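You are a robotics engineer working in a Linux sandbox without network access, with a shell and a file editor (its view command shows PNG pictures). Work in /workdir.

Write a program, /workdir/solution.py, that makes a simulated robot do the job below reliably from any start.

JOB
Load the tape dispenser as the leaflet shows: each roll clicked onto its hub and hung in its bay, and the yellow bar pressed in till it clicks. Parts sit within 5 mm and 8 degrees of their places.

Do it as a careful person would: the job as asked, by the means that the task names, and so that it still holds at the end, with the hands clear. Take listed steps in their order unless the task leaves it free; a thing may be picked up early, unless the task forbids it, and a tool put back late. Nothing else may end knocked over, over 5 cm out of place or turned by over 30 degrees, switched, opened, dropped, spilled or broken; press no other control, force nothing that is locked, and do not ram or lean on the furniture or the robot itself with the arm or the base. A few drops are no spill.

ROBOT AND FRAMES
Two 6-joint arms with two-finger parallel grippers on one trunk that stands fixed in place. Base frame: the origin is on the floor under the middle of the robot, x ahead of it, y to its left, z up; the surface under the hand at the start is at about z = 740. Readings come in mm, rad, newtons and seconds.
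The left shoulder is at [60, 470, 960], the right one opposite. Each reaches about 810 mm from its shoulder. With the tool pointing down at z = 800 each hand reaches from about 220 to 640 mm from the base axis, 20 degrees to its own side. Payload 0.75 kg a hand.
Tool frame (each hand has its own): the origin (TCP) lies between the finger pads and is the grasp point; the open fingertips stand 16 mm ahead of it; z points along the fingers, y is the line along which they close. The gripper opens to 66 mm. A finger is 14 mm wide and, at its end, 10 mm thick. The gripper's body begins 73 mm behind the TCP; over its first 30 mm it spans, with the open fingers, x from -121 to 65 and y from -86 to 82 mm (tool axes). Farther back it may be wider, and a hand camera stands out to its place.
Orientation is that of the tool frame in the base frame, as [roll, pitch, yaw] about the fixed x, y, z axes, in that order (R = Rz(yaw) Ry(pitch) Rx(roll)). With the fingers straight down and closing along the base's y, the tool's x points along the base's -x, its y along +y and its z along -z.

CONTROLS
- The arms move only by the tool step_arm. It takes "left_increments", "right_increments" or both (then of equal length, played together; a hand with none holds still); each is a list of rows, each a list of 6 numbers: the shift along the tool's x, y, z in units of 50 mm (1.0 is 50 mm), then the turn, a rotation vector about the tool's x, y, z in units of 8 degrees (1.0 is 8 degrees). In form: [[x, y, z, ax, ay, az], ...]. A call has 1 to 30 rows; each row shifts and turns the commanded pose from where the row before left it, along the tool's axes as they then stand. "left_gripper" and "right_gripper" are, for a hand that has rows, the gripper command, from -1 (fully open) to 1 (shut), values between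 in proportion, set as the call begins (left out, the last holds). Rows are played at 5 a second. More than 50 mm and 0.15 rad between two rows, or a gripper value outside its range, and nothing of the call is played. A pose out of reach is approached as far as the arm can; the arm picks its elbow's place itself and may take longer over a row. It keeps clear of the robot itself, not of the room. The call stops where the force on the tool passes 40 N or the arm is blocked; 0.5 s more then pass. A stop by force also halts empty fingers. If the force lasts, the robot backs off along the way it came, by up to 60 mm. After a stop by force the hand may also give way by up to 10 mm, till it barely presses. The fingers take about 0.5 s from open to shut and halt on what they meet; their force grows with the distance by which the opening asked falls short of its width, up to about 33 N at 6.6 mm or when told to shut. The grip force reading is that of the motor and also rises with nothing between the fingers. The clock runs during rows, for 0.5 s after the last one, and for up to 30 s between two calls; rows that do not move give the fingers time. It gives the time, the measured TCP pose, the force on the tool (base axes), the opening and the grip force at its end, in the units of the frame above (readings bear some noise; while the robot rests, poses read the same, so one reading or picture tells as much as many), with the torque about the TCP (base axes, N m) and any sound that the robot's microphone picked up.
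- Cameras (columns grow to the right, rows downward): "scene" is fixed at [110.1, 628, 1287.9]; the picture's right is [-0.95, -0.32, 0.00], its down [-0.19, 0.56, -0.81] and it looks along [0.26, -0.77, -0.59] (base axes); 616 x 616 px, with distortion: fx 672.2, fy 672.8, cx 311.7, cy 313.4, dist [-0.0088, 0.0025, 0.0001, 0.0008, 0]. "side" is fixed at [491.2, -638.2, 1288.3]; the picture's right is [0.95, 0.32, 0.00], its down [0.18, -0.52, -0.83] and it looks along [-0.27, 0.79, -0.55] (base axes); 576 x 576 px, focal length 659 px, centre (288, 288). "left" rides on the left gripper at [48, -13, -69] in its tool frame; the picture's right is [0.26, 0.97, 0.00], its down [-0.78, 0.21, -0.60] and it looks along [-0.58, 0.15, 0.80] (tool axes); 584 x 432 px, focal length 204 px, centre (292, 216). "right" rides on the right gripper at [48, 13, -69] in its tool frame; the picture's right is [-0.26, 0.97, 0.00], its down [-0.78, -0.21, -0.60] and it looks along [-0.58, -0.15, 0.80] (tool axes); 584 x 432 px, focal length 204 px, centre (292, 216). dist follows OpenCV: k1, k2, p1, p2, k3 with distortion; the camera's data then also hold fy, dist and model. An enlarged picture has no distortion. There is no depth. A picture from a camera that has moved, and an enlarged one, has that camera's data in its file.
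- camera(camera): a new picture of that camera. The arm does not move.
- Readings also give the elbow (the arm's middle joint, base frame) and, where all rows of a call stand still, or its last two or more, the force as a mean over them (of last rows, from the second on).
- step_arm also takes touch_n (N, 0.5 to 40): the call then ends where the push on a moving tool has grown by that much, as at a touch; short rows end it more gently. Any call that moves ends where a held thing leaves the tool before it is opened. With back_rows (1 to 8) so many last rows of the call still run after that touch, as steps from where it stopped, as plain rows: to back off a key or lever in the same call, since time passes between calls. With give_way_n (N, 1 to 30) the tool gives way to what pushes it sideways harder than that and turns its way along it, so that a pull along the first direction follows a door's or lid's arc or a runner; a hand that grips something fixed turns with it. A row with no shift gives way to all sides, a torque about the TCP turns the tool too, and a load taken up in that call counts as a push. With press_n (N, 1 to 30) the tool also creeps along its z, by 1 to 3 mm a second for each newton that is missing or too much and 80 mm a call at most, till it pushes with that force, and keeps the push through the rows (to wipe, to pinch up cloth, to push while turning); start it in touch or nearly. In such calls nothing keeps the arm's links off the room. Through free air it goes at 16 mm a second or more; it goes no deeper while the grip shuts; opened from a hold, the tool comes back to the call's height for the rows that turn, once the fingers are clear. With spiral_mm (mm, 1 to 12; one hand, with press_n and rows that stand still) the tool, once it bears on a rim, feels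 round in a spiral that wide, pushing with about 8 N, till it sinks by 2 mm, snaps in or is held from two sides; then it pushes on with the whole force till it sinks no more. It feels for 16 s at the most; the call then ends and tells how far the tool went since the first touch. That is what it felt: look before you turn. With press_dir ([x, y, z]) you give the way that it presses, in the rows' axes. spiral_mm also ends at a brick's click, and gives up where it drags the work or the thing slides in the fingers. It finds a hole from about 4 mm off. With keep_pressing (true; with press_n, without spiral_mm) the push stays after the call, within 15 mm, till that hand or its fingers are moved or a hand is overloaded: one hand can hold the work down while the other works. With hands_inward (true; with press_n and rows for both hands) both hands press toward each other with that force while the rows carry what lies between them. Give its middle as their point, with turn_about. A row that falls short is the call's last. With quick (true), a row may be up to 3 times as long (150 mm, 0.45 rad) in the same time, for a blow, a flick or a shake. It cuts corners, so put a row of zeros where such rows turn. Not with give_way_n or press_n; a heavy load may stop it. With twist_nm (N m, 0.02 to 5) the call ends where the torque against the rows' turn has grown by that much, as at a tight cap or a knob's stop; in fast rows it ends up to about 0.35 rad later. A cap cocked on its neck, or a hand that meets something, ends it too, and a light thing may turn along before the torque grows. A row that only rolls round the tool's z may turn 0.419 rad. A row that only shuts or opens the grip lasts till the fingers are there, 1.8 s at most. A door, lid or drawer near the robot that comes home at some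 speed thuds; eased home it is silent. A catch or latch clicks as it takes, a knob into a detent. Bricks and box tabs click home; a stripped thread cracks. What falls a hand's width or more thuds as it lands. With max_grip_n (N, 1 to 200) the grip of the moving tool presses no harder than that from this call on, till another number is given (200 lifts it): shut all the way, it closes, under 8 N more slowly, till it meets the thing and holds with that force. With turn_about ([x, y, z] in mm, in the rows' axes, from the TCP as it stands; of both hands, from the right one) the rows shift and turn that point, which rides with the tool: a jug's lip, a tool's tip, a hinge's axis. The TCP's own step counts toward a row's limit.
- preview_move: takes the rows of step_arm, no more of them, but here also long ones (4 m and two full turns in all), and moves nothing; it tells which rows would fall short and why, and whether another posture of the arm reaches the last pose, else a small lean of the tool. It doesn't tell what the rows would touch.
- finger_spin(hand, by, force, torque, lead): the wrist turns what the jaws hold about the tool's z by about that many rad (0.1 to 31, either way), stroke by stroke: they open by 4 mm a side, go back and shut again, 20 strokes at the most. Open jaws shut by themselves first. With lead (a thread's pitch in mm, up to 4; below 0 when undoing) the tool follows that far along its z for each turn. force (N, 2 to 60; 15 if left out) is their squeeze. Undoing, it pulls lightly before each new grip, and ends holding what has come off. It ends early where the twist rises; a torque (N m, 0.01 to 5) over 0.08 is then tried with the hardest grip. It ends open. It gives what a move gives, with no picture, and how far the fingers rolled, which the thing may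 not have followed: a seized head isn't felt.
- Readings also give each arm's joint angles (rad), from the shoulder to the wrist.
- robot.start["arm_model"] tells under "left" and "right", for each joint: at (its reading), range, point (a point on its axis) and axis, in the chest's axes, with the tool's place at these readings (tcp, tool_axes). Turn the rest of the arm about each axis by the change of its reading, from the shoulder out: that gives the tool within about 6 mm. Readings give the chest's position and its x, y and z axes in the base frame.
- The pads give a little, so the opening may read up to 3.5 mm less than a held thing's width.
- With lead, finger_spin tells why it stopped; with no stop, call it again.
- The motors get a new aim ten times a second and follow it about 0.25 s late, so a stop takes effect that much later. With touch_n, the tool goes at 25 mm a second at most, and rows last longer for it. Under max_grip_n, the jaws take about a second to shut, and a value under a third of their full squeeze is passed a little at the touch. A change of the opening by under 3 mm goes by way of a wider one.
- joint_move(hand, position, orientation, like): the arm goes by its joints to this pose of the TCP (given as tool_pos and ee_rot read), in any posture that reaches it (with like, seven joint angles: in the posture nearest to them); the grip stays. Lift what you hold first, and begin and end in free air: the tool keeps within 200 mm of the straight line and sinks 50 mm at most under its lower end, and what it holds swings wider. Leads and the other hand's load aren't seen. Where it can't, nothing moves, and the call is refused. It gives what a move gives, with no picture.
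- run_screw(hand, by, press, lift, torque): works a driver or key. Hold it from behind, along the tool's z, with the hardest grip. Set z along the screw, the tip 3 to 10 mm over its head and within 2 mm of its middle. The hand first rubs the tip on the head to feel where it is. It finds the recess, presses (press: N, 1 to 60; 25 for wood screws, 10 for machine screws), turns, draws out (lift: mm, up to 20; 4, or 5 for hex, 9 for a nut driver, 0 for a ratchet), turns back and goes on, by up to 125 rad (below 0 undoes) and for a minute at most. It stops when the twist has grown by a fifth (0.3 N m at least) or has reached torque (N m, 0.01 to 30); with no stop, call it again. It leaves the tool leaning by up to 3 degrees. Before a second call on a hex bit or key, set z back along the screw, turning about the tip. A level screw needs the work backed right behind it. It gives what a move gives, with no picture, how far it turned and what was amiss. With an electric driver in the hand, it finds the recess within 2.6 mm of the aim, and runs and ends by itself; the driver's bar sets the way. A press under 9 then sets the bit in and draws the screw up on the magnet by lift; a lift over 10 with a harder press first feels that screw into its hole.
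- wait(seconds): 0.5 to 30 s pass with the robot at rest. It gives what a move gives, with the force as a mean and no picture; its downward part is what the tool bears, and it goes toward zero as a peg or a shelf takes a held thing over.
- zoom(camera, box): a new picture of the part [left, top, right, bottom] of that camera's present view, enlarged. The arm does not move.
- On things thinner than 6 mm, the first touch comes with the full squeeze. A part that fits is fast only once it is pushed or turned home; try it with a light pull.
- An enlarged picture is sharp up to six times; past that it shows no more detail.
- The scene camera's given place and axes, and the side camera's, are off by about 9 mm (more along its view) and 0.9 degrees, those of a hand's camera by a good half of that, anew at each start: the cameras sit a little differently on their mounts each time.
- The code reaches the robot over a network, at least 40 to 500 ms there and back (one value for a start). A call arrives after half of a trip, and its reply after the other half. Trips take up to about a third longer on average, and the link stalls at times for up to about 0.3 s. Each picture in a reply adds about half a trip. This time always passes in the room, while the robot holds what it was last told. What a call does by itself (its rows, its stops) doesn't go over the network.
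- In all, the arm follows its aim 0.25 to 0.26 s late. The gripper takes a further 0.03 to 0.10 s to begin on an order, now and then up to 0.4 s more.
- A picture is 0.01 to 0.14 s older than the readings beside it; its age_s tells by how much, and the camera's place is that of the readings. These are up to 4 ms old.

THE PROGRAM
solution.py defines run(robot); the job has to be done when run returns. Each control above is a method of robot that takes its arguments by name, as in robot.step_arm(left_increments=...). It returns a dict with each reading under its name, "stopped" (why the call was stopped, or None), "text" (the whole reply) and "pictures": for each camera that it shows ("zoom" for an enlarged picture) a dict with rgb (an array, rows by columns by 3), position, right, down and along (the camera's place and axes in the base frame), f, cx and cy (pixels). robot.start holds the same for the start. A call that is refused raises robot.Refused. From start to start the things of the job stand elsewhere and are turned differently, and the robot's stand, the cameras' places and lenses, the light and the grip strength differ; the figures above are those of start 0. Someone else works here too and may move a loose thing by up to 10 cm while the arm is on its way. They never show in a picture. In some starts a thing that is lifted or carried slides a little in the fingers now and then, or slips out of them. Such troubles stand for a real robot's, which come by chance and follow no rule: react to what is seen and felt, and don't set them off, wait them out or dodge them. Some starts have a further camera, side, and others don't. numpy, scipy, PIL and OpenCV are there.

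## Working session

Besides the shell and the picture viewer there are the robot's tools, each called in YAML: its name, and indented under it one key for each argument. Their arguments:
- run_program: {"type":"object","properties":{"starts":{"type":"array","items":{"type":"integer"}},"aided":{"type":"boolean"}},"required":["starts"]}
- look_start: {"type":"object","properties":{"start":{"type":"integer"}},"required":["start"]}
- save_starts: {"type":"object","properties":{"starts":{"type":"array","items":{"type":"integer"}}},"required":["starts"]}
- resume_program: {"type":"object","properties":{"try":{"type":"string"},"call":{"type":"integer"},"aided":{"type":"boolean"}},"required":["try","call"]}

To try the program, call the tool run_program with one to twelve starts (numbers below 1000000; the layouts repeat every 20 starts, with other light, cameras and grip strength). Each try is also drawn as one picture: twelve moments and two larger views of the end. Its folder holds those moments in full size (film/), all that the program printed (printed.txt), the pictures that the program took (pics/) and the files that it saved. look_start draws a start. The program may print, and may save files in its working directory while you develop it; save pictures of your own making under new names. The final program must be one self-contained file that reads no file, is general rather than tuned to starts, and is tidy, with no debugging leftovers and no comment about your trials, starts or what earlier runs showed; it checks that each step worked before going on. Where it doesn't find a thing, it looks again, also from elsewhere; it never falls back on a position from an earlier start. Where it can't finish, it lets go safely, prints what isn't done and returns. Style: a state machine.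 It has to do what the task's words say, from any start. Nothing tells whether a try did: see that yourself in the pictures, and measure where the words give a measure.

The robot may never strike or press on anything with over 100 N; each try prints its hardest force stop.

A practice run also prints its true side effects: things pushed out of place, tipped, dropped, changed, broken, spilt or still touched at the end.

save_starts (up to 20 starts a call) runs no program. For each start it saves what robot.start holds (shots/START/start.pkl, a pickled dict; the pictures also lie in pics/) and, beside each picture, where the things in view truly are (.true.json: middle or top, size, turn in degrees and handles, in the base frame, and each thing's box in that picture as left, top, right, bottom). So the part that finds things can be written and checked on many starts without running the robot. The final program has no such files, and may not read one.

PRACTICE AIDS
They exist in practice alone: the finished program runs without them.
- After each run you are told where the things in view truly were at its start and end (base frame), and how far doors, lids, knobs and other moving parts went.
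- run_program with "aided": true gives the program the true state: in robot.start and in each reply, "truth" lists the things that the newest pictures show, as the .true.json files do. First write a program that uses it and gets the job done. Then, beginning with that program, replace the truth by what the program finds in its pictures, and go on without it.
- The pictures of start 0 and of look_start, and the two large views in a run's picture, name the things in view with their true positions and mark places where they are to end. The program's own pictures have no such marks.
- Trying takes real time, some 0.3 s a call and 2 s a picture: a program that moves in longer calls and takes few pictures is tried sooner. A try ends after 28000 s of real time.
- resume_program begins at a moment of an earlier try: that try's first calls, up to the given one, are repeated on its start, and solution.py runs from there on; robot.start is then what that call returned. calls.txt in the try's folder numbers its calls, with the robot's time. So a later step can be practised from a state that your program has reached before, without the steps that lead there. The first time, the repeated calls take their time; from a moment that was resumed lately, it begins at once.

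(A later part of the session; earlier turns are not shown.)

View /tmp/m_scene.png

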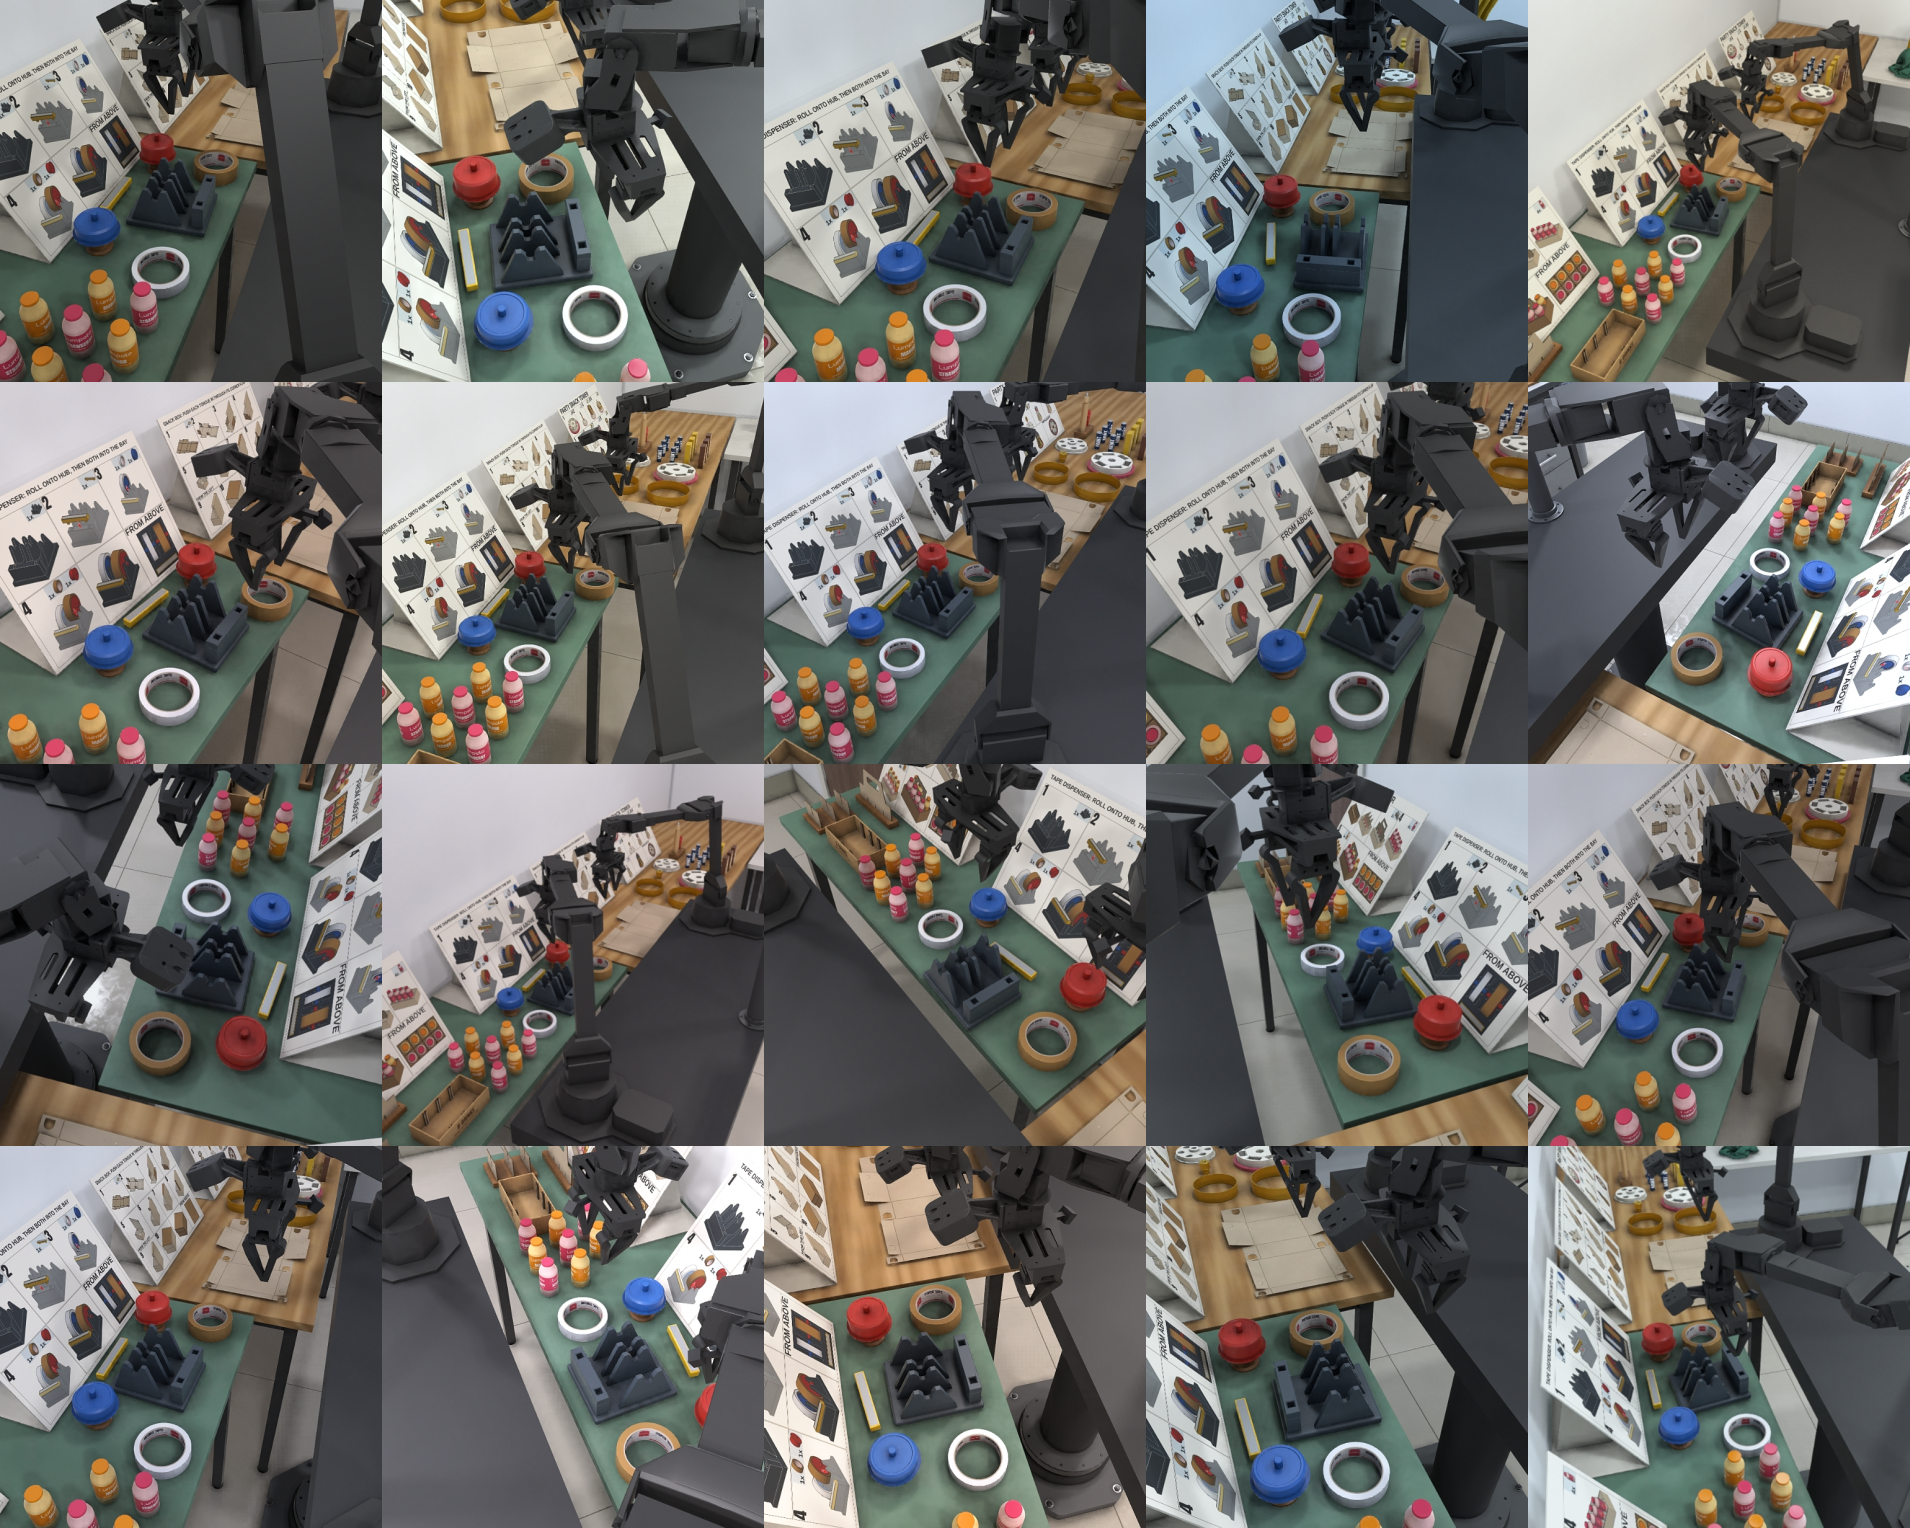

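View /tmp/m_left.png

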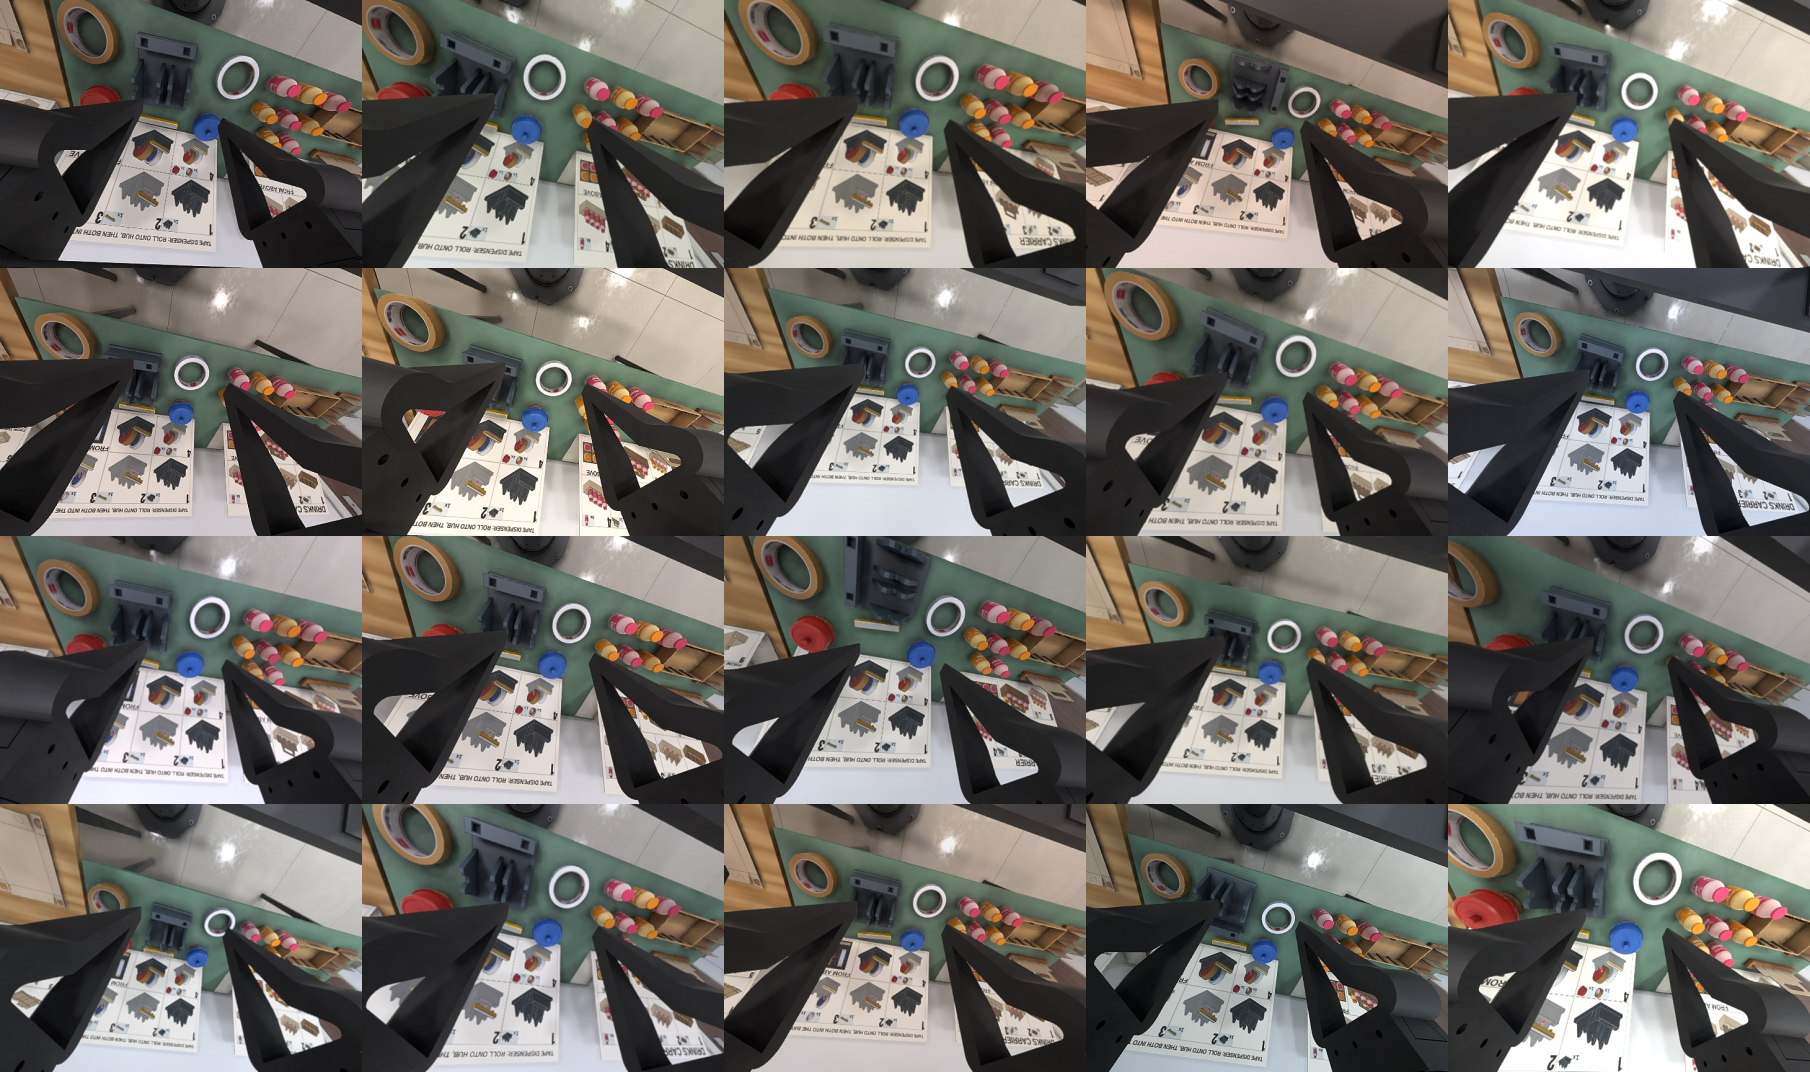

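```bash
cd /workdir; cat > /tmp/c.py <<'E'
import json,pickle,glob,numpy as np
for s in range(20):
    d=pickle.load(open(f'shots/{s}/start.pkl','rb'))
    print(s, d['arm_model']['left']['point'][1],d['arm_model']['right']['point'][1])
    for c,p in d['pictures'].items():
        print('   ',c,p['rgb'].shape,{k:v for k,v in p.items() if k in('position','f','cx','cy','fy','dist','model')})
E
python3 /tmp/c.py
cat > solution.py <<'E'
import numpy as np, cv2
def proj(p,X):
    d=np.array(X,float)-p['position']
    z=d@p['along']
    return p['cx']+p['f']*(d@p['right'])/z, p['cy']+p['f']*(d@p['down'])/z, z
def run(robot):
    s=robot.start
    T={t['name']:t for t in s['truth']} if isinstance(s['truth'],list) else s['truth']
    print(s['truth'])
    for cam in ['scene','side']:
        p=s['pictures'][cam]
        h,w=p['rgb'].shape[:2]
        for n,r in [('tape dispenser',120),('narrow hub',70),('wide hub',70),('tape rest bar',75)]:
            u,v,z=proj(p,T[n]['centre']); k=r*p['f']/z
            try:
                robot.zoom(camera=cam,box=[int(max(0,u-k)),int(max(0,v-k)),int(min(w,u+k)),int(min(h,v+k))])
            except Exception as e: print(e)
    r=robot.zoom(camera='scene',box=[0,80,310,390])
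    print(r['text']); print({k:v for k,v in r['pictures']['zoom'].items() if k!='rgb'})
    r=robot.zoom(camera='scene',box=[0,230,180,410])
    r=robot.zoom(camera='scene',box=[130,140,310,320])
    r=robot.zoom(camera='scene',box=[60,130,240,310])
E
```

```text
0 [60.0, 470.0, 0.0] [60.0, -470.0, 0.0]
    scene (616, 616, 3) {'position': array([ 110.1,  628. , 1287.9]), 'f': 672.2, 'cx': 311.7, 'cy': 313.4, 'fy': 672.8, 'dist': array([-0.0088,  0.0025,  0.0001,  0.0008,  0.    ]), 'model': 'radial'}
    right (432, 584, 3) {'position': array([ 291.8, -231.5, 1123.4]), 'f': 203.6, 'cx': 292.0, 'cy': 216.0}
    left (432, 584, 3) {'position': array([ 302.2,   34.5, 1080.5]), 'f': 203.6, 'cx': 292.0, 'cy': 216.0}
    side (576, 576, 3) {'position': array([ 491.2, -638.2, 1288.3]), 'f': 659.3, 'cx': 288.0, 'cy': 288.0}
1 [60.0, 470.0, 0.0] [60.0, -470.0, 0.0]
    scene (616, 616, 3) {'position': array([ 572.2,  664.8, 1446.8]), 'f': 822.3, 'cx': 311.7, 'cy': 313.4, 'fy': 823.1, 'dist': array([-0.0088,  0.0025,  0.0001,  0.0008,  0.    ]), 'model': 'radial'}
    right (432, 584, 3) {'position': array([ 301.4,  -32.7, 1033.5]), 'f': 203.6, 'cx': 292.0, 'cy': 216.0}
    left (432, 584, 3) {'position': array([ 365.2,  284.6, 1087.5]), 'f': 203.6, 'cx': 292.0, 'cy': 216.0}
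    side (576, 576, 3) {'position': array([-279.2, -638.5, 1998.4]), 'f': 791.3, 'cx': 288.0, 'cy': 288.0}
2 [60.0, 470.0, 0.0] [60.0, -470.0, 0.0]
    scene (616, 616, 3) {'position': array([ 118.1,  687.3, 1308.7]), 'f': 757.2, 'cx': 311.7, 'cy': 313.4, 'fy': 757.9, 'dist': array([-0.0088,  0.0025,  0.0001,  0.0008,  0.    ]), 'model': 'radial'}
    right (432, 584, 3) {'position': array([ 278.9, -120.5, 1059.3]), 'f': 203.6, 'cx': 292.0, 'cy': 216.0}
    left (432, 584, 3) {'position': array([ 278.3,  124.3, 1074.4]), 'f': 203.6, 'cx': 292.0, 'cy': 216.0}
    side (576, 576, 3) {'position': array([ 582.7, -836.9, 1485.1]), 'f': 791.3, 'cx': 288.0, 'cy': 288.0}
3 [60.0, 470.0, 0.0] [60.0, -470.0, 0.0]
    scene (616, 616, 3) {'position': array([ 212.5,  696.8, 1332.9]), 'f': 700.3, 'cx': 311.7, 'cy': 313.4, 'fy': 700.9, 'dist': array([-0.0088,  0.0025,  0.0001,  0.0008,  0.    ]), 'model': 'radial'}
    right (432, 584, 3) {'position': array([ 214.8, -108.6, 1145.9]), 'f': 203.6, 'cx': 292.0, 'cy': 216.0}
    left (432, 584, 3) {'position': array([ 227.6,   74.1, 1139.9]), 'f': 203.6, 'cx': 292.0, 'cy': 216.0}
    side (576, 576, 3) {'position': array([-553.1, 1530.1, 2000.4]), 'f': 791.3, 'cx': 288.0, 'cy': 288.0}
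4 [60.0, 470.0, 0.0] [60.0, -470.0, 0.0]
    scene (616, 616, 3) {'position': array([-107.2, 1243.7, 1783. ]), 'f': 823.4, 'cx': 311.7, 'cy': 313.4, 'fy': 824.1, 'dist': array([-0.0088,  0.0025,  0.0001,  0.0008,  0.    ]), 'model': 'radial'}
    right (432, 584, 3) {'position': array([ 290. ,  -90.2, 1108.5]), 'f': 203.6, 'cx': 292.0, 'cy': 216.0}
    left (432, 584, 3) {'position': array([ 307.7,  210. , 1124.4]), 'f': 203.6, 'cx': 292.0, 'cy': 216.0}
    side (576, 576, 3) {'position': array([ 123.5,  671.3, 1357.1]), 'f': 791.3, 'cx': 288.0, 'cy': 288.0}
5 [60.0, 470.0, 0.0] [60.0, -470.0, 0.0]
    scene (616, 616, 3) {'position': array([ 156.2,  601.8, 1394.7]), 'f': 765.3, 'cx': 311.7, 'cy': 313.4, 'fy': 766.0, 'dist': array([-0.0088,  0.0025,  0.0001,  0.0008,  0.    ]), 'model': 'radial'}
    right (432, 584, 3) {'position': array([ 224.9,  -84.5, 1129.7]), 'f': 203.6, 'cx': 292.0, 'cy': 216.0}
    left (432, 584, 3) {'position': array([ 278.8,  122.9, 1094. ]), 'f': 203.6, 'cx': 292.0, 'cy': 216.0}
    side (576, 576, 3) {'position': array([  64.2, -759.9, 1608.9]), 'f': 791.3, 'cx': 288.0, 'cy': 288.0}
6 [60.0, 470.0, 0.0] [60.0, -470.0, 0.0]
    scene (616, 616, 3) {'position': array([  59.1,  838.6, 1500.1]), 'f': 823.4, 'cx': 311.7, 'cy': 313.4, 'fy': 824.1, 'dist': array([-0.0088,  0.0025,  0.0001,  0.0008,  0.    ]), 'model': 'radial'}
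    right (432, 584, 3) {'position': array([ 319.8, -324.9, 1059.3]), 'f': 203.6, 'cx': 292.0, 'cy': 216.0}
    left (432, 584, 3) {'position': array([ 301.7,   47.5, 1071.4]), 'f': 203.6, 'cx': 292.0, 'cy': 216.0}
    side (576, 576, 3) {'position': array([ 604.7, -712.4, 1323.6]), 'f': 647.7, 'cx': 288.0, 'cy': 288.0}
7 [60.0, 470.0, 0.0] [60.0, -470.0, 0.0]
    scene (616, 616, 3) {'position': array([ -97.9,  873.8, 1562.7]), 'f': 823.4, 'cx': 311.7, 'cy': 313.4, 'fy': 824.1, 'dist': array([-0.0088,  0.0025,  0.0001,  0.0008,  0.    ]), 'model': 'radial'}
    right (432, 584, 3) {'position': array([ 289. ,  -93.3, 1097.3]), 'f': 203.6, 'cx': 292.0, 'cy': 216.0}
    left (432, 584, 3) {'position': array([ 254.2,  171.4, 1162.1]), 'f': 203.6, 'cx': 292.0, 'cy': 216.0}
    side (576, 576, 3) {'position': array([ 471.6, -728. , 1630.2]), 'f': 791.3, 'cx': 288.0, 'cy': 288.0}
8 [60.0, 470.0, 0.0] [60.0, -470.0, 0.0]
    scene (616, 616, 3) {'position': array([ 180.2,  584.1, 1379.6]), 'f': 740.1, 'cx': 311.7, 'cy': 313.4, 'fy': 740.8, 'dist': array([-0.0088,  0.0025,  0.0001,  0.0008,  0.    ]), 'model': 'radial'}
    right (432, 584, 3) {'position': array([ 317.5, -190.4, 1115.3]), 'f': 203.6, 'cx': 292.0, 'cy': 216.0}
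    left (432, 584, 3) {'position': array([ 300. ,   54.2, 1070.1]), 'f': 203.6, 'cx': 292.0, 'cy': 216.0}
    side (576, 576, 3) {'position': array([ 573.2, -887.2, 1584.6]), 'f': 791.3, 'cx': 288.0, 'cy': 288.0}
9 [60.0, 470.0, 0.0] [60.0, -470.0, 0.0]
    scene (616, 616, 3) {'position': array([ 557.5, -497.7, 1436.9]), 'f': 641.0, 'cx': 311.7, 'cy': 313.4, 'fy': 641.5, 'dist': array([-0.0088,  0.0025,  0.0001,  0.0008,  0.    ]), 'model': 'radial'}
    right (432, 584, 3) {'position': array([ 259.4, -162.9, 1142.8]), 'f': 203.6, 'cx': 292.0, 'cy': 216.0}
    left (432, 584, 3) {'position': array([ 229.8,   69.7, 1143.7]), 'f': 203.6, 'cx': 292.0, 'cy': 216.0}
    side (576, 576, 3) {'position': array([-145.6,  854.6, 2090.2]), 'f': 791.3, 'cx': 288.0, 'cy': 288.0}
10 [60.0, 470.0, 0.0] [60.0, -470.0, 0.0]
    scene (616, 616, 3) {'position': array([ 506.4, -373.4, 1545.4]), 'f': 820.2, 'cx': 311.7, 'cy': 313.4, 'fy': 820.9, 'dist': array([-0.0088,  0.0025,  0.0001,  0.0008,  0.    ]), 'model': 'radial'}
    right (432, 584, 3) {'position': array([ 284.5, -108.3, 1113.4]), 'f': 203.6, 'cx': 292.0, 'cy': 216.0}
    left (432, 584, 3) {'position': array([ 316.9,  190.9, 1087.3]), 'f': 203.6, 'cx': 292.0, 'cy': 216.0}
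    side (576, 576, 3) {'position': array([   5.5, -172.3, 1983.7]), 'f': 791.3, 'cx': 288.0, 'cy': 288.0}
11 [60.0, 470.0, 0.0] [60.0, -470.0, 0.0]
    scene (616, 616, 3) {'position': array([-294.8, 1156.7, 1743.7]), 'f': 823.4, 'cx': 311.7, 'cy': 313.4, 'fy': 824.1, 'dist': array([-0.0088,  0.0025,  0.0001,  0.0008,  0.    ]), 'model': 'radial'}
    right (432, 584, 3) {'position': array([ 271.7, -139.6, 1102.3]), 'f': 203.6, 'cx': 292.0, 'cy': 216.0}
    left (432, 584, 3) {'position': array([ 280.7,  116.7, 1094.1]), 'f': 203.6, 'cx': 292.0, 'cy': 216.0}
    side (576, 576, 3) {'position': array([ 582.9, -475.6, 1401.2]), 'f': 618.8, 'cx': 288.0, 'cy': 288.0}
12 [60.0, 470.0, 0.0] [60.0, -470.0, 0.0]
    scene (616, 616, 3) {'position': array([ -12. , -346.1, 1488.7]), 'f': 734.9, 'cx': 311.7, 'cy': 313.4, 'fy': 735.5, 'dist': array([-0.0088,  0.0025,  0.0001,  0.0008,  0.    ]), 'model': 'radial'}
    right (432, 584, 3) {'position': array([ 326.8, -171.6, 1075.1]), 'f': 203.6, 'cx': 292.0, 'cy': 216.0}
    left (432, 584, 3) {'position': array([ 289.7,   91.8, 1098.8]), 'f': 203.6, 'cx': 292.0, 'cy': 216.0}
    side (576, 576, 3) {'position': array([ -22.7,  181.2, 1977.2]), 'f': 791.3, 'cx': 288.0, 'cy': 288.0}
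13 [60.0, 470.0, 0.0] [60.0, -470.0, 0.0]
    scene (616, 616, 3) {'position': array([ 154.8, -581.8, 1301.1]), 'f': 712.0, 'cx': 311.7, 'cy': 313.4, 'fy': 712.7, 'dist': array([-0.0088,  0.0025,  0.0001,  0.0008,  0.    ]), 'model': 'radial'}
    right (432, 584, 3) {'position': array([ 218. , -101.7, 1141.6]), 'f': 203.6, 'cx': 292.0, 'cy': 216.0}
    left (432, 584, 3) {'position': array([ 272.4,  138.4, 1127.3]), 'f': 203.6, 'cx': 292.0, 'cy': 216.0}
    side (576, 576, 3) {'position': array([  45.6,  633.8, 1300.9]), 'f': 611.1, 'cx': 288.0, 'cy': 288.0}
14 [60.0, 470.0, 0.0] [60.0, -470.0, 0.0]
    scene (616, 616, 3) {'position': array([ 200.1,  561.5, 1426.6]), 'f': 660.6, 'cx': 311.7, 'cy': 313.4, 'fy': 661.2, 'dist': array([-0.0088,  0.0025,  0.0001,  0.0008,  0.    ]), 'model': 'radial'}
    right (432, 584, 3) {'position': array([ 297.4, -224.1, 1151.8]), 'f': 203.6, 'cx': 292.0, 'cy': 216.0}
    left (432, 584, 3) {'position': array([ 293.5,   77.6, 1067.8]), 'f': 203.6, 'cx': 292.0, 'cy': 216.0}
    side (576, 576, 3) {'position': array([ 519.2, -606.8, 1426.4]), 'f': 642.9, 'cx': 288.0, 'cy': 288.0}
15 [60.0, 470.0, 0.0] [60.0, -470.0, 0.0]
    scene (616, 616, 3) {'position': array([ 240.7,  710. , 1381.5]), 'f': 678.4, 'cx': 311.7, 'cy': 313.4, 'fy': 679.0, 'dist': array([-0.0088,  0.0025,  0.0001,  0.0008,  0.    ]), 'model': 'radial'}
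    right (432, 584, 3) {'position': array([ 289.5,  -92.7, 1106.1]), 'f': 203.6, 'cx': 292.0, 'cy': 216.0}
    left (432, 584, 3) {'position': array([ 261.5,  158.9, 1128.5]), 'f': 203.6, 'cx': 292.0, 'cy': 216.0}
    side (576, 576, 3) {'position': array([ 649.3, -672. , 1633.2]), 'f': 791.3, 'cx': 288.0, 'cy': 288.0}
16 [60.0, 470.0, 0.0] [60.0, -470.0, 0.0]
    scene (616, 616, 3) {'position': array([  84.8, -389. , 1494.8]), 'f': 823.4, 'cx': 311.7, 'cy': 313.4, 'fy': 824.1, 'dist': array([-0.0088,  0.0025,  0.0001,  0.0008,  0.    ]), 'model': 'radial'}
    right (432, 584, 3) {'position': array([ 343.8, -129.9, 1035.6]), 'f': 203.6, 'cx': 292.0, 'cy': 216.0}
    left (432, 584, 3) {'position': array([ 283.1,  114.6, 1085.9]), 'f': 203.6, 'cx': 292.0, 'cy': 216.0}
    side (576, 576, 3) {'position': array([  57.8,  706.7, 1206. ]), 'f': 646.4, 'cx': 288.0, 'cy': 288.0}
17 [60.0, 470.0, 0.0] [60.0, -470.0, 0.0]
    scene (616, 616, 3) {'position': array([ 484.7,  564. , 1527.3]), 'f': 809.5, 'cx': 311.7, 'cy': 313.4, 'fy': 810.2, 'dist': array([-0.0088,  0.0025,  0.0001,  0.0008,  0.    ]), 'model': 'radial'}
    right (432, 584, 3) {'position': array([ 295. ,  -67. , 1035.1]), 'f': 203.6, 'cx': 292.0, 'cy': 216.0}
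    left (432, 584, 3) {'position': array([ 263.1,  155.2, 1133.2]), 'f': 203.6, 'cx': 292.0, 'cy': 216.0}
    side (576, 576, 3) {'position': array([-104.7,  926.7, 2114.6]), 'f': 791.3, 'cx': 288.0, 'cy': 288.0}
18 [60.0, 470.0, 0.0] [60.0, -470.0, 0.0]
    scene (616, 616, 3) {'position': array([ 564.7,  590.3, 1406. ]), 'f': 811.9, 'cx': 311.7, 'cy': 313.4, 'fy': 812.6, 'dist': array([-0.0088,  0.0025,  0.0001,  0.0008,  0.    ]), 'model': 'radial'}
    right (432, 584, 3) {'position': array([ 330.3, -166. , 1066.5]), 'f': 203.6, 'cx': 292.0, 'cy': 216.0}
    left (432, 584, 3) {'position': array([ 269.3,  143.8, 1099.3]), 'f': 203.6, 'cx': 292.0, 'cy': 216.0}
    side (576, 576, 3) {'position': array([-114.6, 1121.5, 1877.5]), 'f': 791.3, 'cx': 288.0, 'cy': 288.0}
19 [60.0, 470.0, 0.0] [60.0, -470.0, 0.0]
    scene (616, 616, 3) {'position': array([ 545.9,  808.5, 1592.2]), 'f': 823.4, 'cx': 311.7, 'cy': 313.4, 'fy': 824.1, 'dist': array([-0.0088,  0.0025,  0.0001,  0.0008,  0.    ]), 'model': 'radial'}
    right (432, 584, 3) {'position': array([ 284.3, -242.8, 1153.5]), 'f': 203.6, 'cx': 292.0, 'cy': 216.0}
    left (432, 584, 3) {'position': array([ 301. ,   46. , 1034.4]), 'f': 203.6, 'cx': 292.0, 'cy': 216.0}
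    side (576, 576, 3) {'position': array([ 126.1, -110.1, 1651.6]), 'f': 791.3, 'cx': 288.0, 'cy': 288.0}
```

run_program:
  starts: [5]
  aided: true

```text
start 5: the program ran to its end; ended at 5 s after 12 calls; force stops 0; side effects: none; picture: runs/002_start5/film.png
truly, at the start (base frame, mm): tape dispenser middle [481.0, 51.0, 785.0], turned -89.0 degrees; narrow hub middle [565.0, 200.0, 793.0], turned -90.0 degrees; wide hub middle [565.0, -80.0, 799.0], turned -90.0 degrees; double-sided tape roll middle [436.0, 203.0, 752.0], turned -81.0 degrees; kraft tape roll middle [408.0, -97.0, 758.0], turned 80.0 degrees; tape rest bar middle [592.0, 58.0, 753.0], turned -94.0 degrees; strawberry drink middle [412.0, 329.0, 782.0], turned -20.0 degrees; mango drink middle [482.0, 329.0, 782.0], turned -20.0 degrees; kraft snack box left lid corner flap middle [304.0, -272.0, 743.0], turned to -0.0 degrees (shut 90.0, open 0.0); mango drink middle [412.0, 397.0, 782.0], turned -90.0 degrees; kraft snack box left lid tongue middle [303.0, -308.0, 744.0], turned to -0.0 degrees (shut 36.0, open 0.0); kraft snack box lid lip middle [395.0, -272.0, 744.0], turned to 12.0 degrees (shut 90.0, open 0.0); strawberry drink middle [482.0, 397.0, 782.0], turned -55.0 degrees; kraft snack box left lid skirt middle [306.0, -345.0, 743.0], turned to 12.0 degrees (shut 90.0, open 0.0); strawberry drink middle [412.0, 465.0, 782.0], turned -90.0 degrees; kraft snack box right lid corner flap middle [486.0, -272.0, 743.0], turned to -0.0 degrees (shut 90.0, open 0.0)
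truly, at the end (base frame, mm): tape dispenser middle [481.0, 51.0, 785.0], turned -89.0 degrees; narrow hub middle [565.0, 200.0, 793.0], turned -90.0 degrees; wide hub middle [565.0, -80.0, 799.0], turned -90.0 degrees; double-sided tape roll middle [436.0, 203.0, 752.0], turned -81.0 degrees; kraft tape roll middle [408.0, -97.0, 758.0], turned 80.0 degrees; tape rest bar middle [592.0, 58.0, 753.0], turned -94.0 degrees; strawberry drink middle [412.0, 329.0, 782.0], turned -20.0 degrees; mango drink middle [482.0, 329.0, 782.0], turned -20.0 degrees; kraft snack box left lid corner flap middle [304.0, -272.0, 743.0], turned to -0.0 degrees (shut 90.0, open 0.0); mango drink middle [412.0, 397.0, 782.0], turned -90.0 degrees; kraft snack box left lid tongue middle [303.0, -308.0, 744.0], turned to -0.0 degrees (shut 36.0, open 0.0); kraft snack box lid lip middle [395.0, -272.0, 744.0], turned to 12.0 degrees (shut 90.0, open 0.0); strawberry drink middle [482.0, 397.0, 782.0], turned -55.0 degrees; kraft snack box left lid skirt middle [306.0, -345.0, 743.0], turned to 12.0 degrees (shut 90.0, open 0.0); strawberry drink middle [412.0, 465.0, 782.0], turned -90.0 degrees; kraft snack box right lid corner flap middle [486.0, -272.0, 743.0], turned to -0.0 degrees (shut 90.0, open 0.0)
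truly, parts that move: kraft snack box left lid corner flap turns from 90 (shut) to 0 (open) degrees: -0 at the start, -0 to -0 on the way, -0 at the end; kraft snack box left lid tongue turns from 36 (shut) to 0 (open) degrees: -0 at the start, -0 to -0 on the way, -0 at the end; kraft snack box lid lip turns from 90 (shut) to 0 (open) degrees: 12 at the start, 12 to 12 on the way, 12 at the end; kraft snack box left lid skirt turns from 90 (shut) to 0 (open) degrees: 12 at the start, 12 to 12 on the way, 12 at the end; kraft snack box right lid corner flap turns from 90 (shut) to 0 (open) degrees: -0 at the start, -0 to -0 on the way, -0 at the end
.0]}, {'name': 'double-sided tape roll', 'centre': [436.0, 203.0, 752.0], 'size': [98.0, 98.0, 24.0], 'yaw': -81.0, 'tilt': 0, 'foot_top_z': [740.0, 764.0]}, {'name': 'kraft tape roll', 'centre': [408.0, -97.0, 758.0], 'size': [102.0, 102.0, 36.0], 'yaw': 80.0, 'tilt': 0, 'foot_top_z': [740.0, 776.0]}, {'name': 'tape rest bar', 'centre': [592.0, 58.0, 753.0], 'size': [116.0, 18.0, 26.0], 'yaw': -94.0, 'tilt': 0, 'foot_top_z': [740.0, 766.0]}, {'name': 'strawberry drink', 'centre': [412.0, 329.0, 782.0], 'size': [38.0, 38.0, 84.0], 'yaw': -20.0, 'tilt': 0, 'foot_top_z': [740.0, 824.0]}, {'name': 'mango drink', 'centre': [482.0, 329.0, 782.0], 'size': [38.0, 38.0, 84.0], 'yaw': -20.0, 'tilt': 0, 'foot_top_z': [740.0, 824.0]}, {'name': 'kraft snack box left lid corner flap', 'centre': [304.0, -272.0, 743.0], 'handles': [[293.0, -276.0, 743.0]], 'moves': 'turns', 'axis': [0.0, 0.98, 0.21], 'pivot': [321.0, -272.0, 744.0], 'now': -0.0, 'shut_open': [90.0, 0.0]}, {'name': 'mango drink', 'centre': [412.0, 397.0, 782.0], 'size': [38.0, 38.0, 84.0], 'yaw': -90.0, 'tilt': 0, 'foot_top_z': [740.0, 824.0]}, {'name': 'kraft snack box left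 lid tongue', 'centre': [303.0, -308.0, 744.0], 'moves': 'turns', 'axis': [0.0, -1.0, 0.0], 'pivot': [297.0, -308.0, 745.0], 'now': -0.0, 'shut_open': [36.0, 0.0]}, {'name': 'kraft snack box lid lip', 'centre': [395.0, -272.0, 744.0], 'moves': 'turns', 'axis': [1.0, 0.0, 0.0], 'pivot': [395.0, -286.0, 740.0], 'now': 12.0, 'shut_open': [90.0, 0.0]}, {'name': 'strawberry drink', 'centre': [482.0, 397.0, 782.0], 'size': [38.0, 38.0, 84.0], 'yaw': -55.0, 'tilt': 0, 'foot_top_z': [740.0, 824.0]}, {'name': 'kraft snack box left lid skirt', 'centre': [306.0, -345.0, 743.0], 'moves': 'turns', 'axis': [0.0, 1.0, 0.0], 'pivot': [320.0, -344.0, 740.0], 'now': 12.0, 'shut_open': [90.0, 0.0]}, {'name': 'strawberry drink', 'centre': [412.0, 465.0, 782.0], 'size': [38.0, 38.0, 84.0], 'yaw': -90.0, 'tilt': 0, 'foot_top_z': [740.0, 824.0]}, {'name': 'kraft snack box right lid corner flap', 'centre': [486.0, -272.0, 743.0], 'handles': [[497.0, -271.0, 744.0]], 'moves': 'turns', 'axis': [0.0, -0.98, -0.21], 'pivot': [469.0, -271.0, 744.0], 'now': -0.0, 'shut_open': [90.0, 0.0]}]
1.98 times; it has an f, cx and cy of its own
{'position': array([ 156.2,  601.8, 1394.7]), 'right': array([-0.838 , -0.5457,  0.    ]), 'down': array([-0.346 ,  0.5312, -0.7734]), 'along': array([ 0.4221, -0.6481, -0.6339]), 'f': 1515.9, 'cx': 619.3, 'cy': 463.6, 'age_s': 0.11}
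```

```bash
cd /workdir; ls runs/002_start5 runs/002_start5/pics; cat runs/002_start5/calls.txt; cat > /tmp/m.py <<'E'
import sys,cv2,numpy as np
# usage: m.py out cols scale files...
out,cols,sc=sys.argv[1],int(sys.argv[2]),float(sys.argv[3])
ims=[cv2.imread(f) for f in sys.argv[4:]]
ims=[cv2.resize(i,None,fx=sc,fy=sc,interpolation=cv2.INTER_AREA if sc<1 else cv2.INTER_CUBIC) for i in ims]
H=max(i.shape[0] for i in ims);W=max(i.shape[1] for i in ims)
rows=(len(ims)+cols-1)//cols
M=np.zeros((rows*H,cols*W,3),np.uint8)
for k,(i,f) in enumerate(zip(ims,sys.argv[4:])):
    i=i.copy(); cv2.putText(i,f.split('/')[-1][:-4],(3,12),0,0.4,(0,255,255),1)
    M[k//cols*H:k//cols*H+i.shape[0],k%cols*W:k%cols*W+i.shape[1]]=i
cv2.imwrite(out,M)
E
mkdir -p tools; cp /tmp/m.py tools/m.py; python3 tools/m.py /tmp/z.png 3 1 $(ls runs/002_start5/pics/*zoom*.png | tail -4)  $(ls runs/002_start5/pics/*zoom*.png | head -2)
```

```text
runs/002_start5:
calls.txt
film
film.png
pics
printed.txt
solution.py

runs/002_start5/pics:
000_left.json
000_left.png
000_right.json
000_right.png
000_scene.json
000_scene.png
000_side.json
000_side.png
001_zoom.json
001_zoom.png
002_zoom.json
002_zoom.png
003_zoom.json
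003_zoom.png
004_zoom.json
004_zoom.png
005_zoom.json
005_zoom.png
006_zoom.json
006_zoom.png
007_zoom.json
007_zoom.png
008_zoom.json
008_zoom.png
009_zoom.json
009_zoom.png
010_zoom.json
010_zoom.png
011_zoom.json
011_zoom.png
012_zoom.json
012_zoom.png
1 0.2 s zoom
2 0.7 s zoom
3 1.0 s zoom
4 1.4 s zoom
5 1.9 s zoom
6 2.3 s zoom
7 2.7 s zoom
8 3.1 s zoom
9 3.6 s zoom
10 4.0 s zoom
11 4.4 s zoom
12 4.8 s zoom
```

View /tmp/z.png

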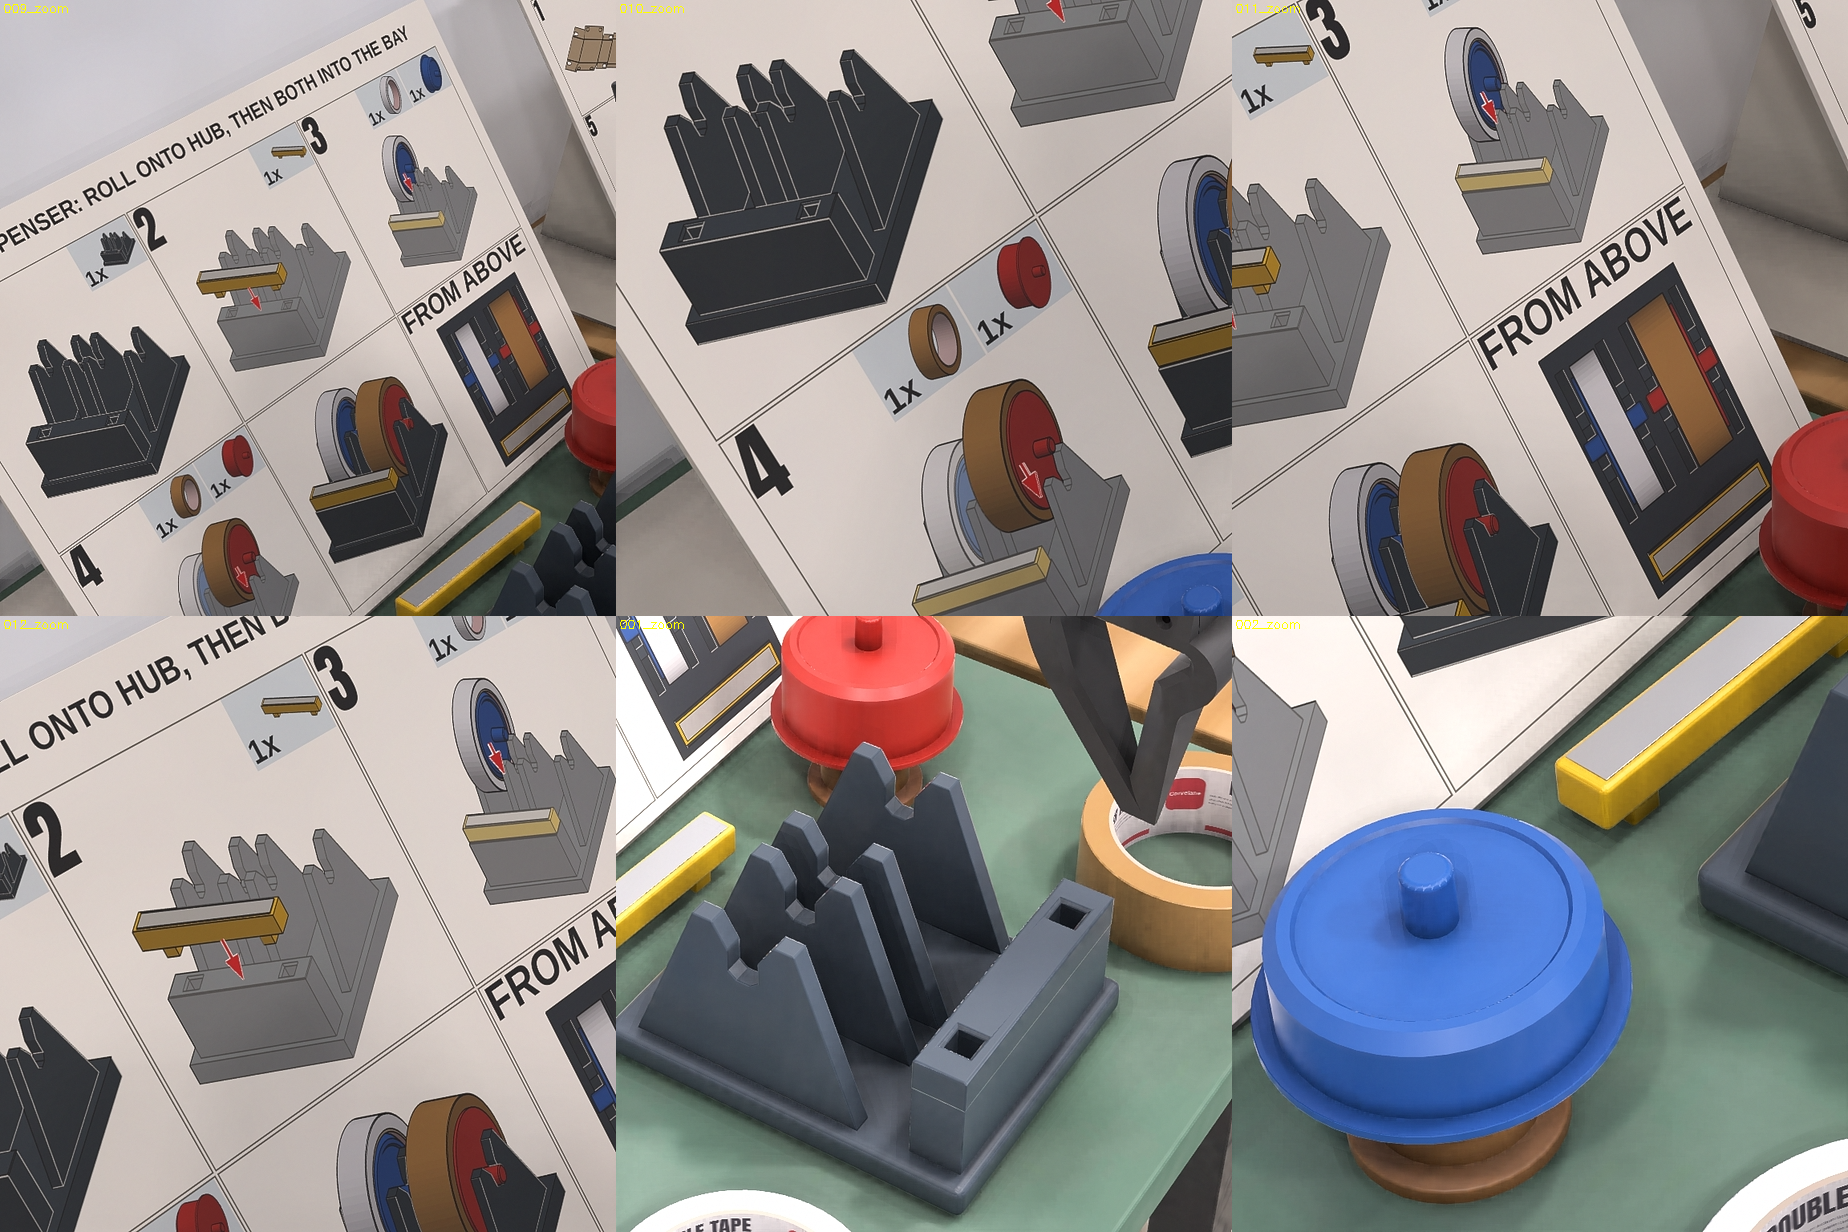

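```bash
cd /workdir
cat > solution.py <<'E'
import numpy as np, cv2, pickle
from scipy.spatial.transform import Rotation as Rot
def pose(r,h):
    return np.array(r[h+'_tool_pos']),Rot.from_euler('xyz',r[h+'_ee_rot']).as_matrix()
class B:
    def __init__(s,robot): s.robot=robot; s.r=robot.start; s.log=[]
    def move(s,h,p,R,grip=None,step=40,**kw):
        p0,R0=pose(s.r,h)
        rv=Rot.from_matrix(R0.T@R).as_rotvec()
        n=int(max(1,np.ceil(np.linalg.norm(p-p0)/step),np.ceil(np.linalg.norm(rv)/0.13)))
        rows=[];Rc=R0
        for i in range(n):
            rows.append(list(Rc.T@(np.array(p)-p0)/n/50)+list(np.degrees(rv)/n/8))
            Rc=Rc@Rot.from_rotvec(rv/n).as_matrix()
        a={h+'_increments':rows}
        if grip is not None: a[h+'_gripper']=grip
        s.r=s.robot.step_arm(**a,**kw); s.log.append(s.r)
        p1,R1=pose(s.r,h)
        print(h,n,'t',s.r['time'],'err',np.round(p1-p,1),np.round(np.degrees(Rot.from_matrix(R1@R.T).as_rotvec()),1),s.r[h+'_force'],s.r['stopped'],list(s.r['pictures']))
def run(robot):
    b=B(robot)
    D=np.diag([-1.,1,-1])
    rz=lambda a:Rot.from_euler('z',a,degrees=True).as_matrix()
    for i in range(3): b.move('left',np.array([350,100,950.]),D)
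    print(b.r['text'])
    for i in range(2):
        b.r=robot.step_arm(left_increments=[[0]*6]); print(b.r['left_tool_pos'],b.r['left_ee_rot'])
    for d in [0.5,0.5,1,1,2,2,-1,-1,-1,-2,-2]:
        b.r=robot.step_arm(left_increments=[[d/50,0,0,0,0,0]]); print(d,b.r['left_tool_pos'],b.r['left_ee_rot'],b.r['left_force'])
    r=robot.camera(camera='left'); print(r.keys())
    r=robot.zoom(camera='left',box=[100,0,400,220]); print(r['text'],r['pictures']['zoom']['rgb'].shape)
    b.move('left',np.array([350,100,950.]),D,grip=1)
    r=robot.zoom(camera='left',box=[200,100,400,250]); print(r['text'],r['pictures']['zoom']['rgb'].shape)
    b.move('left',np.array([350,60,900.]),rz(90)@D,grip=-1)
    robot.zoom(camera='side',box=[250,0,576,326])
    robot.zoom(camera='scene',box=[100,0,450,350])
    b.move('left',np.array([350,60,900.]),rz(0)@D,grip=-1)
    robot.zoom(camera='side',box=[250,0,576,326])
    robot.zoom(camera='scene',box=[100,0,450,350])
    print(robot.preview_move(left_increments=[[-8,0,0,0,0,0]])['text'])
E
```

```text
(no output)
```

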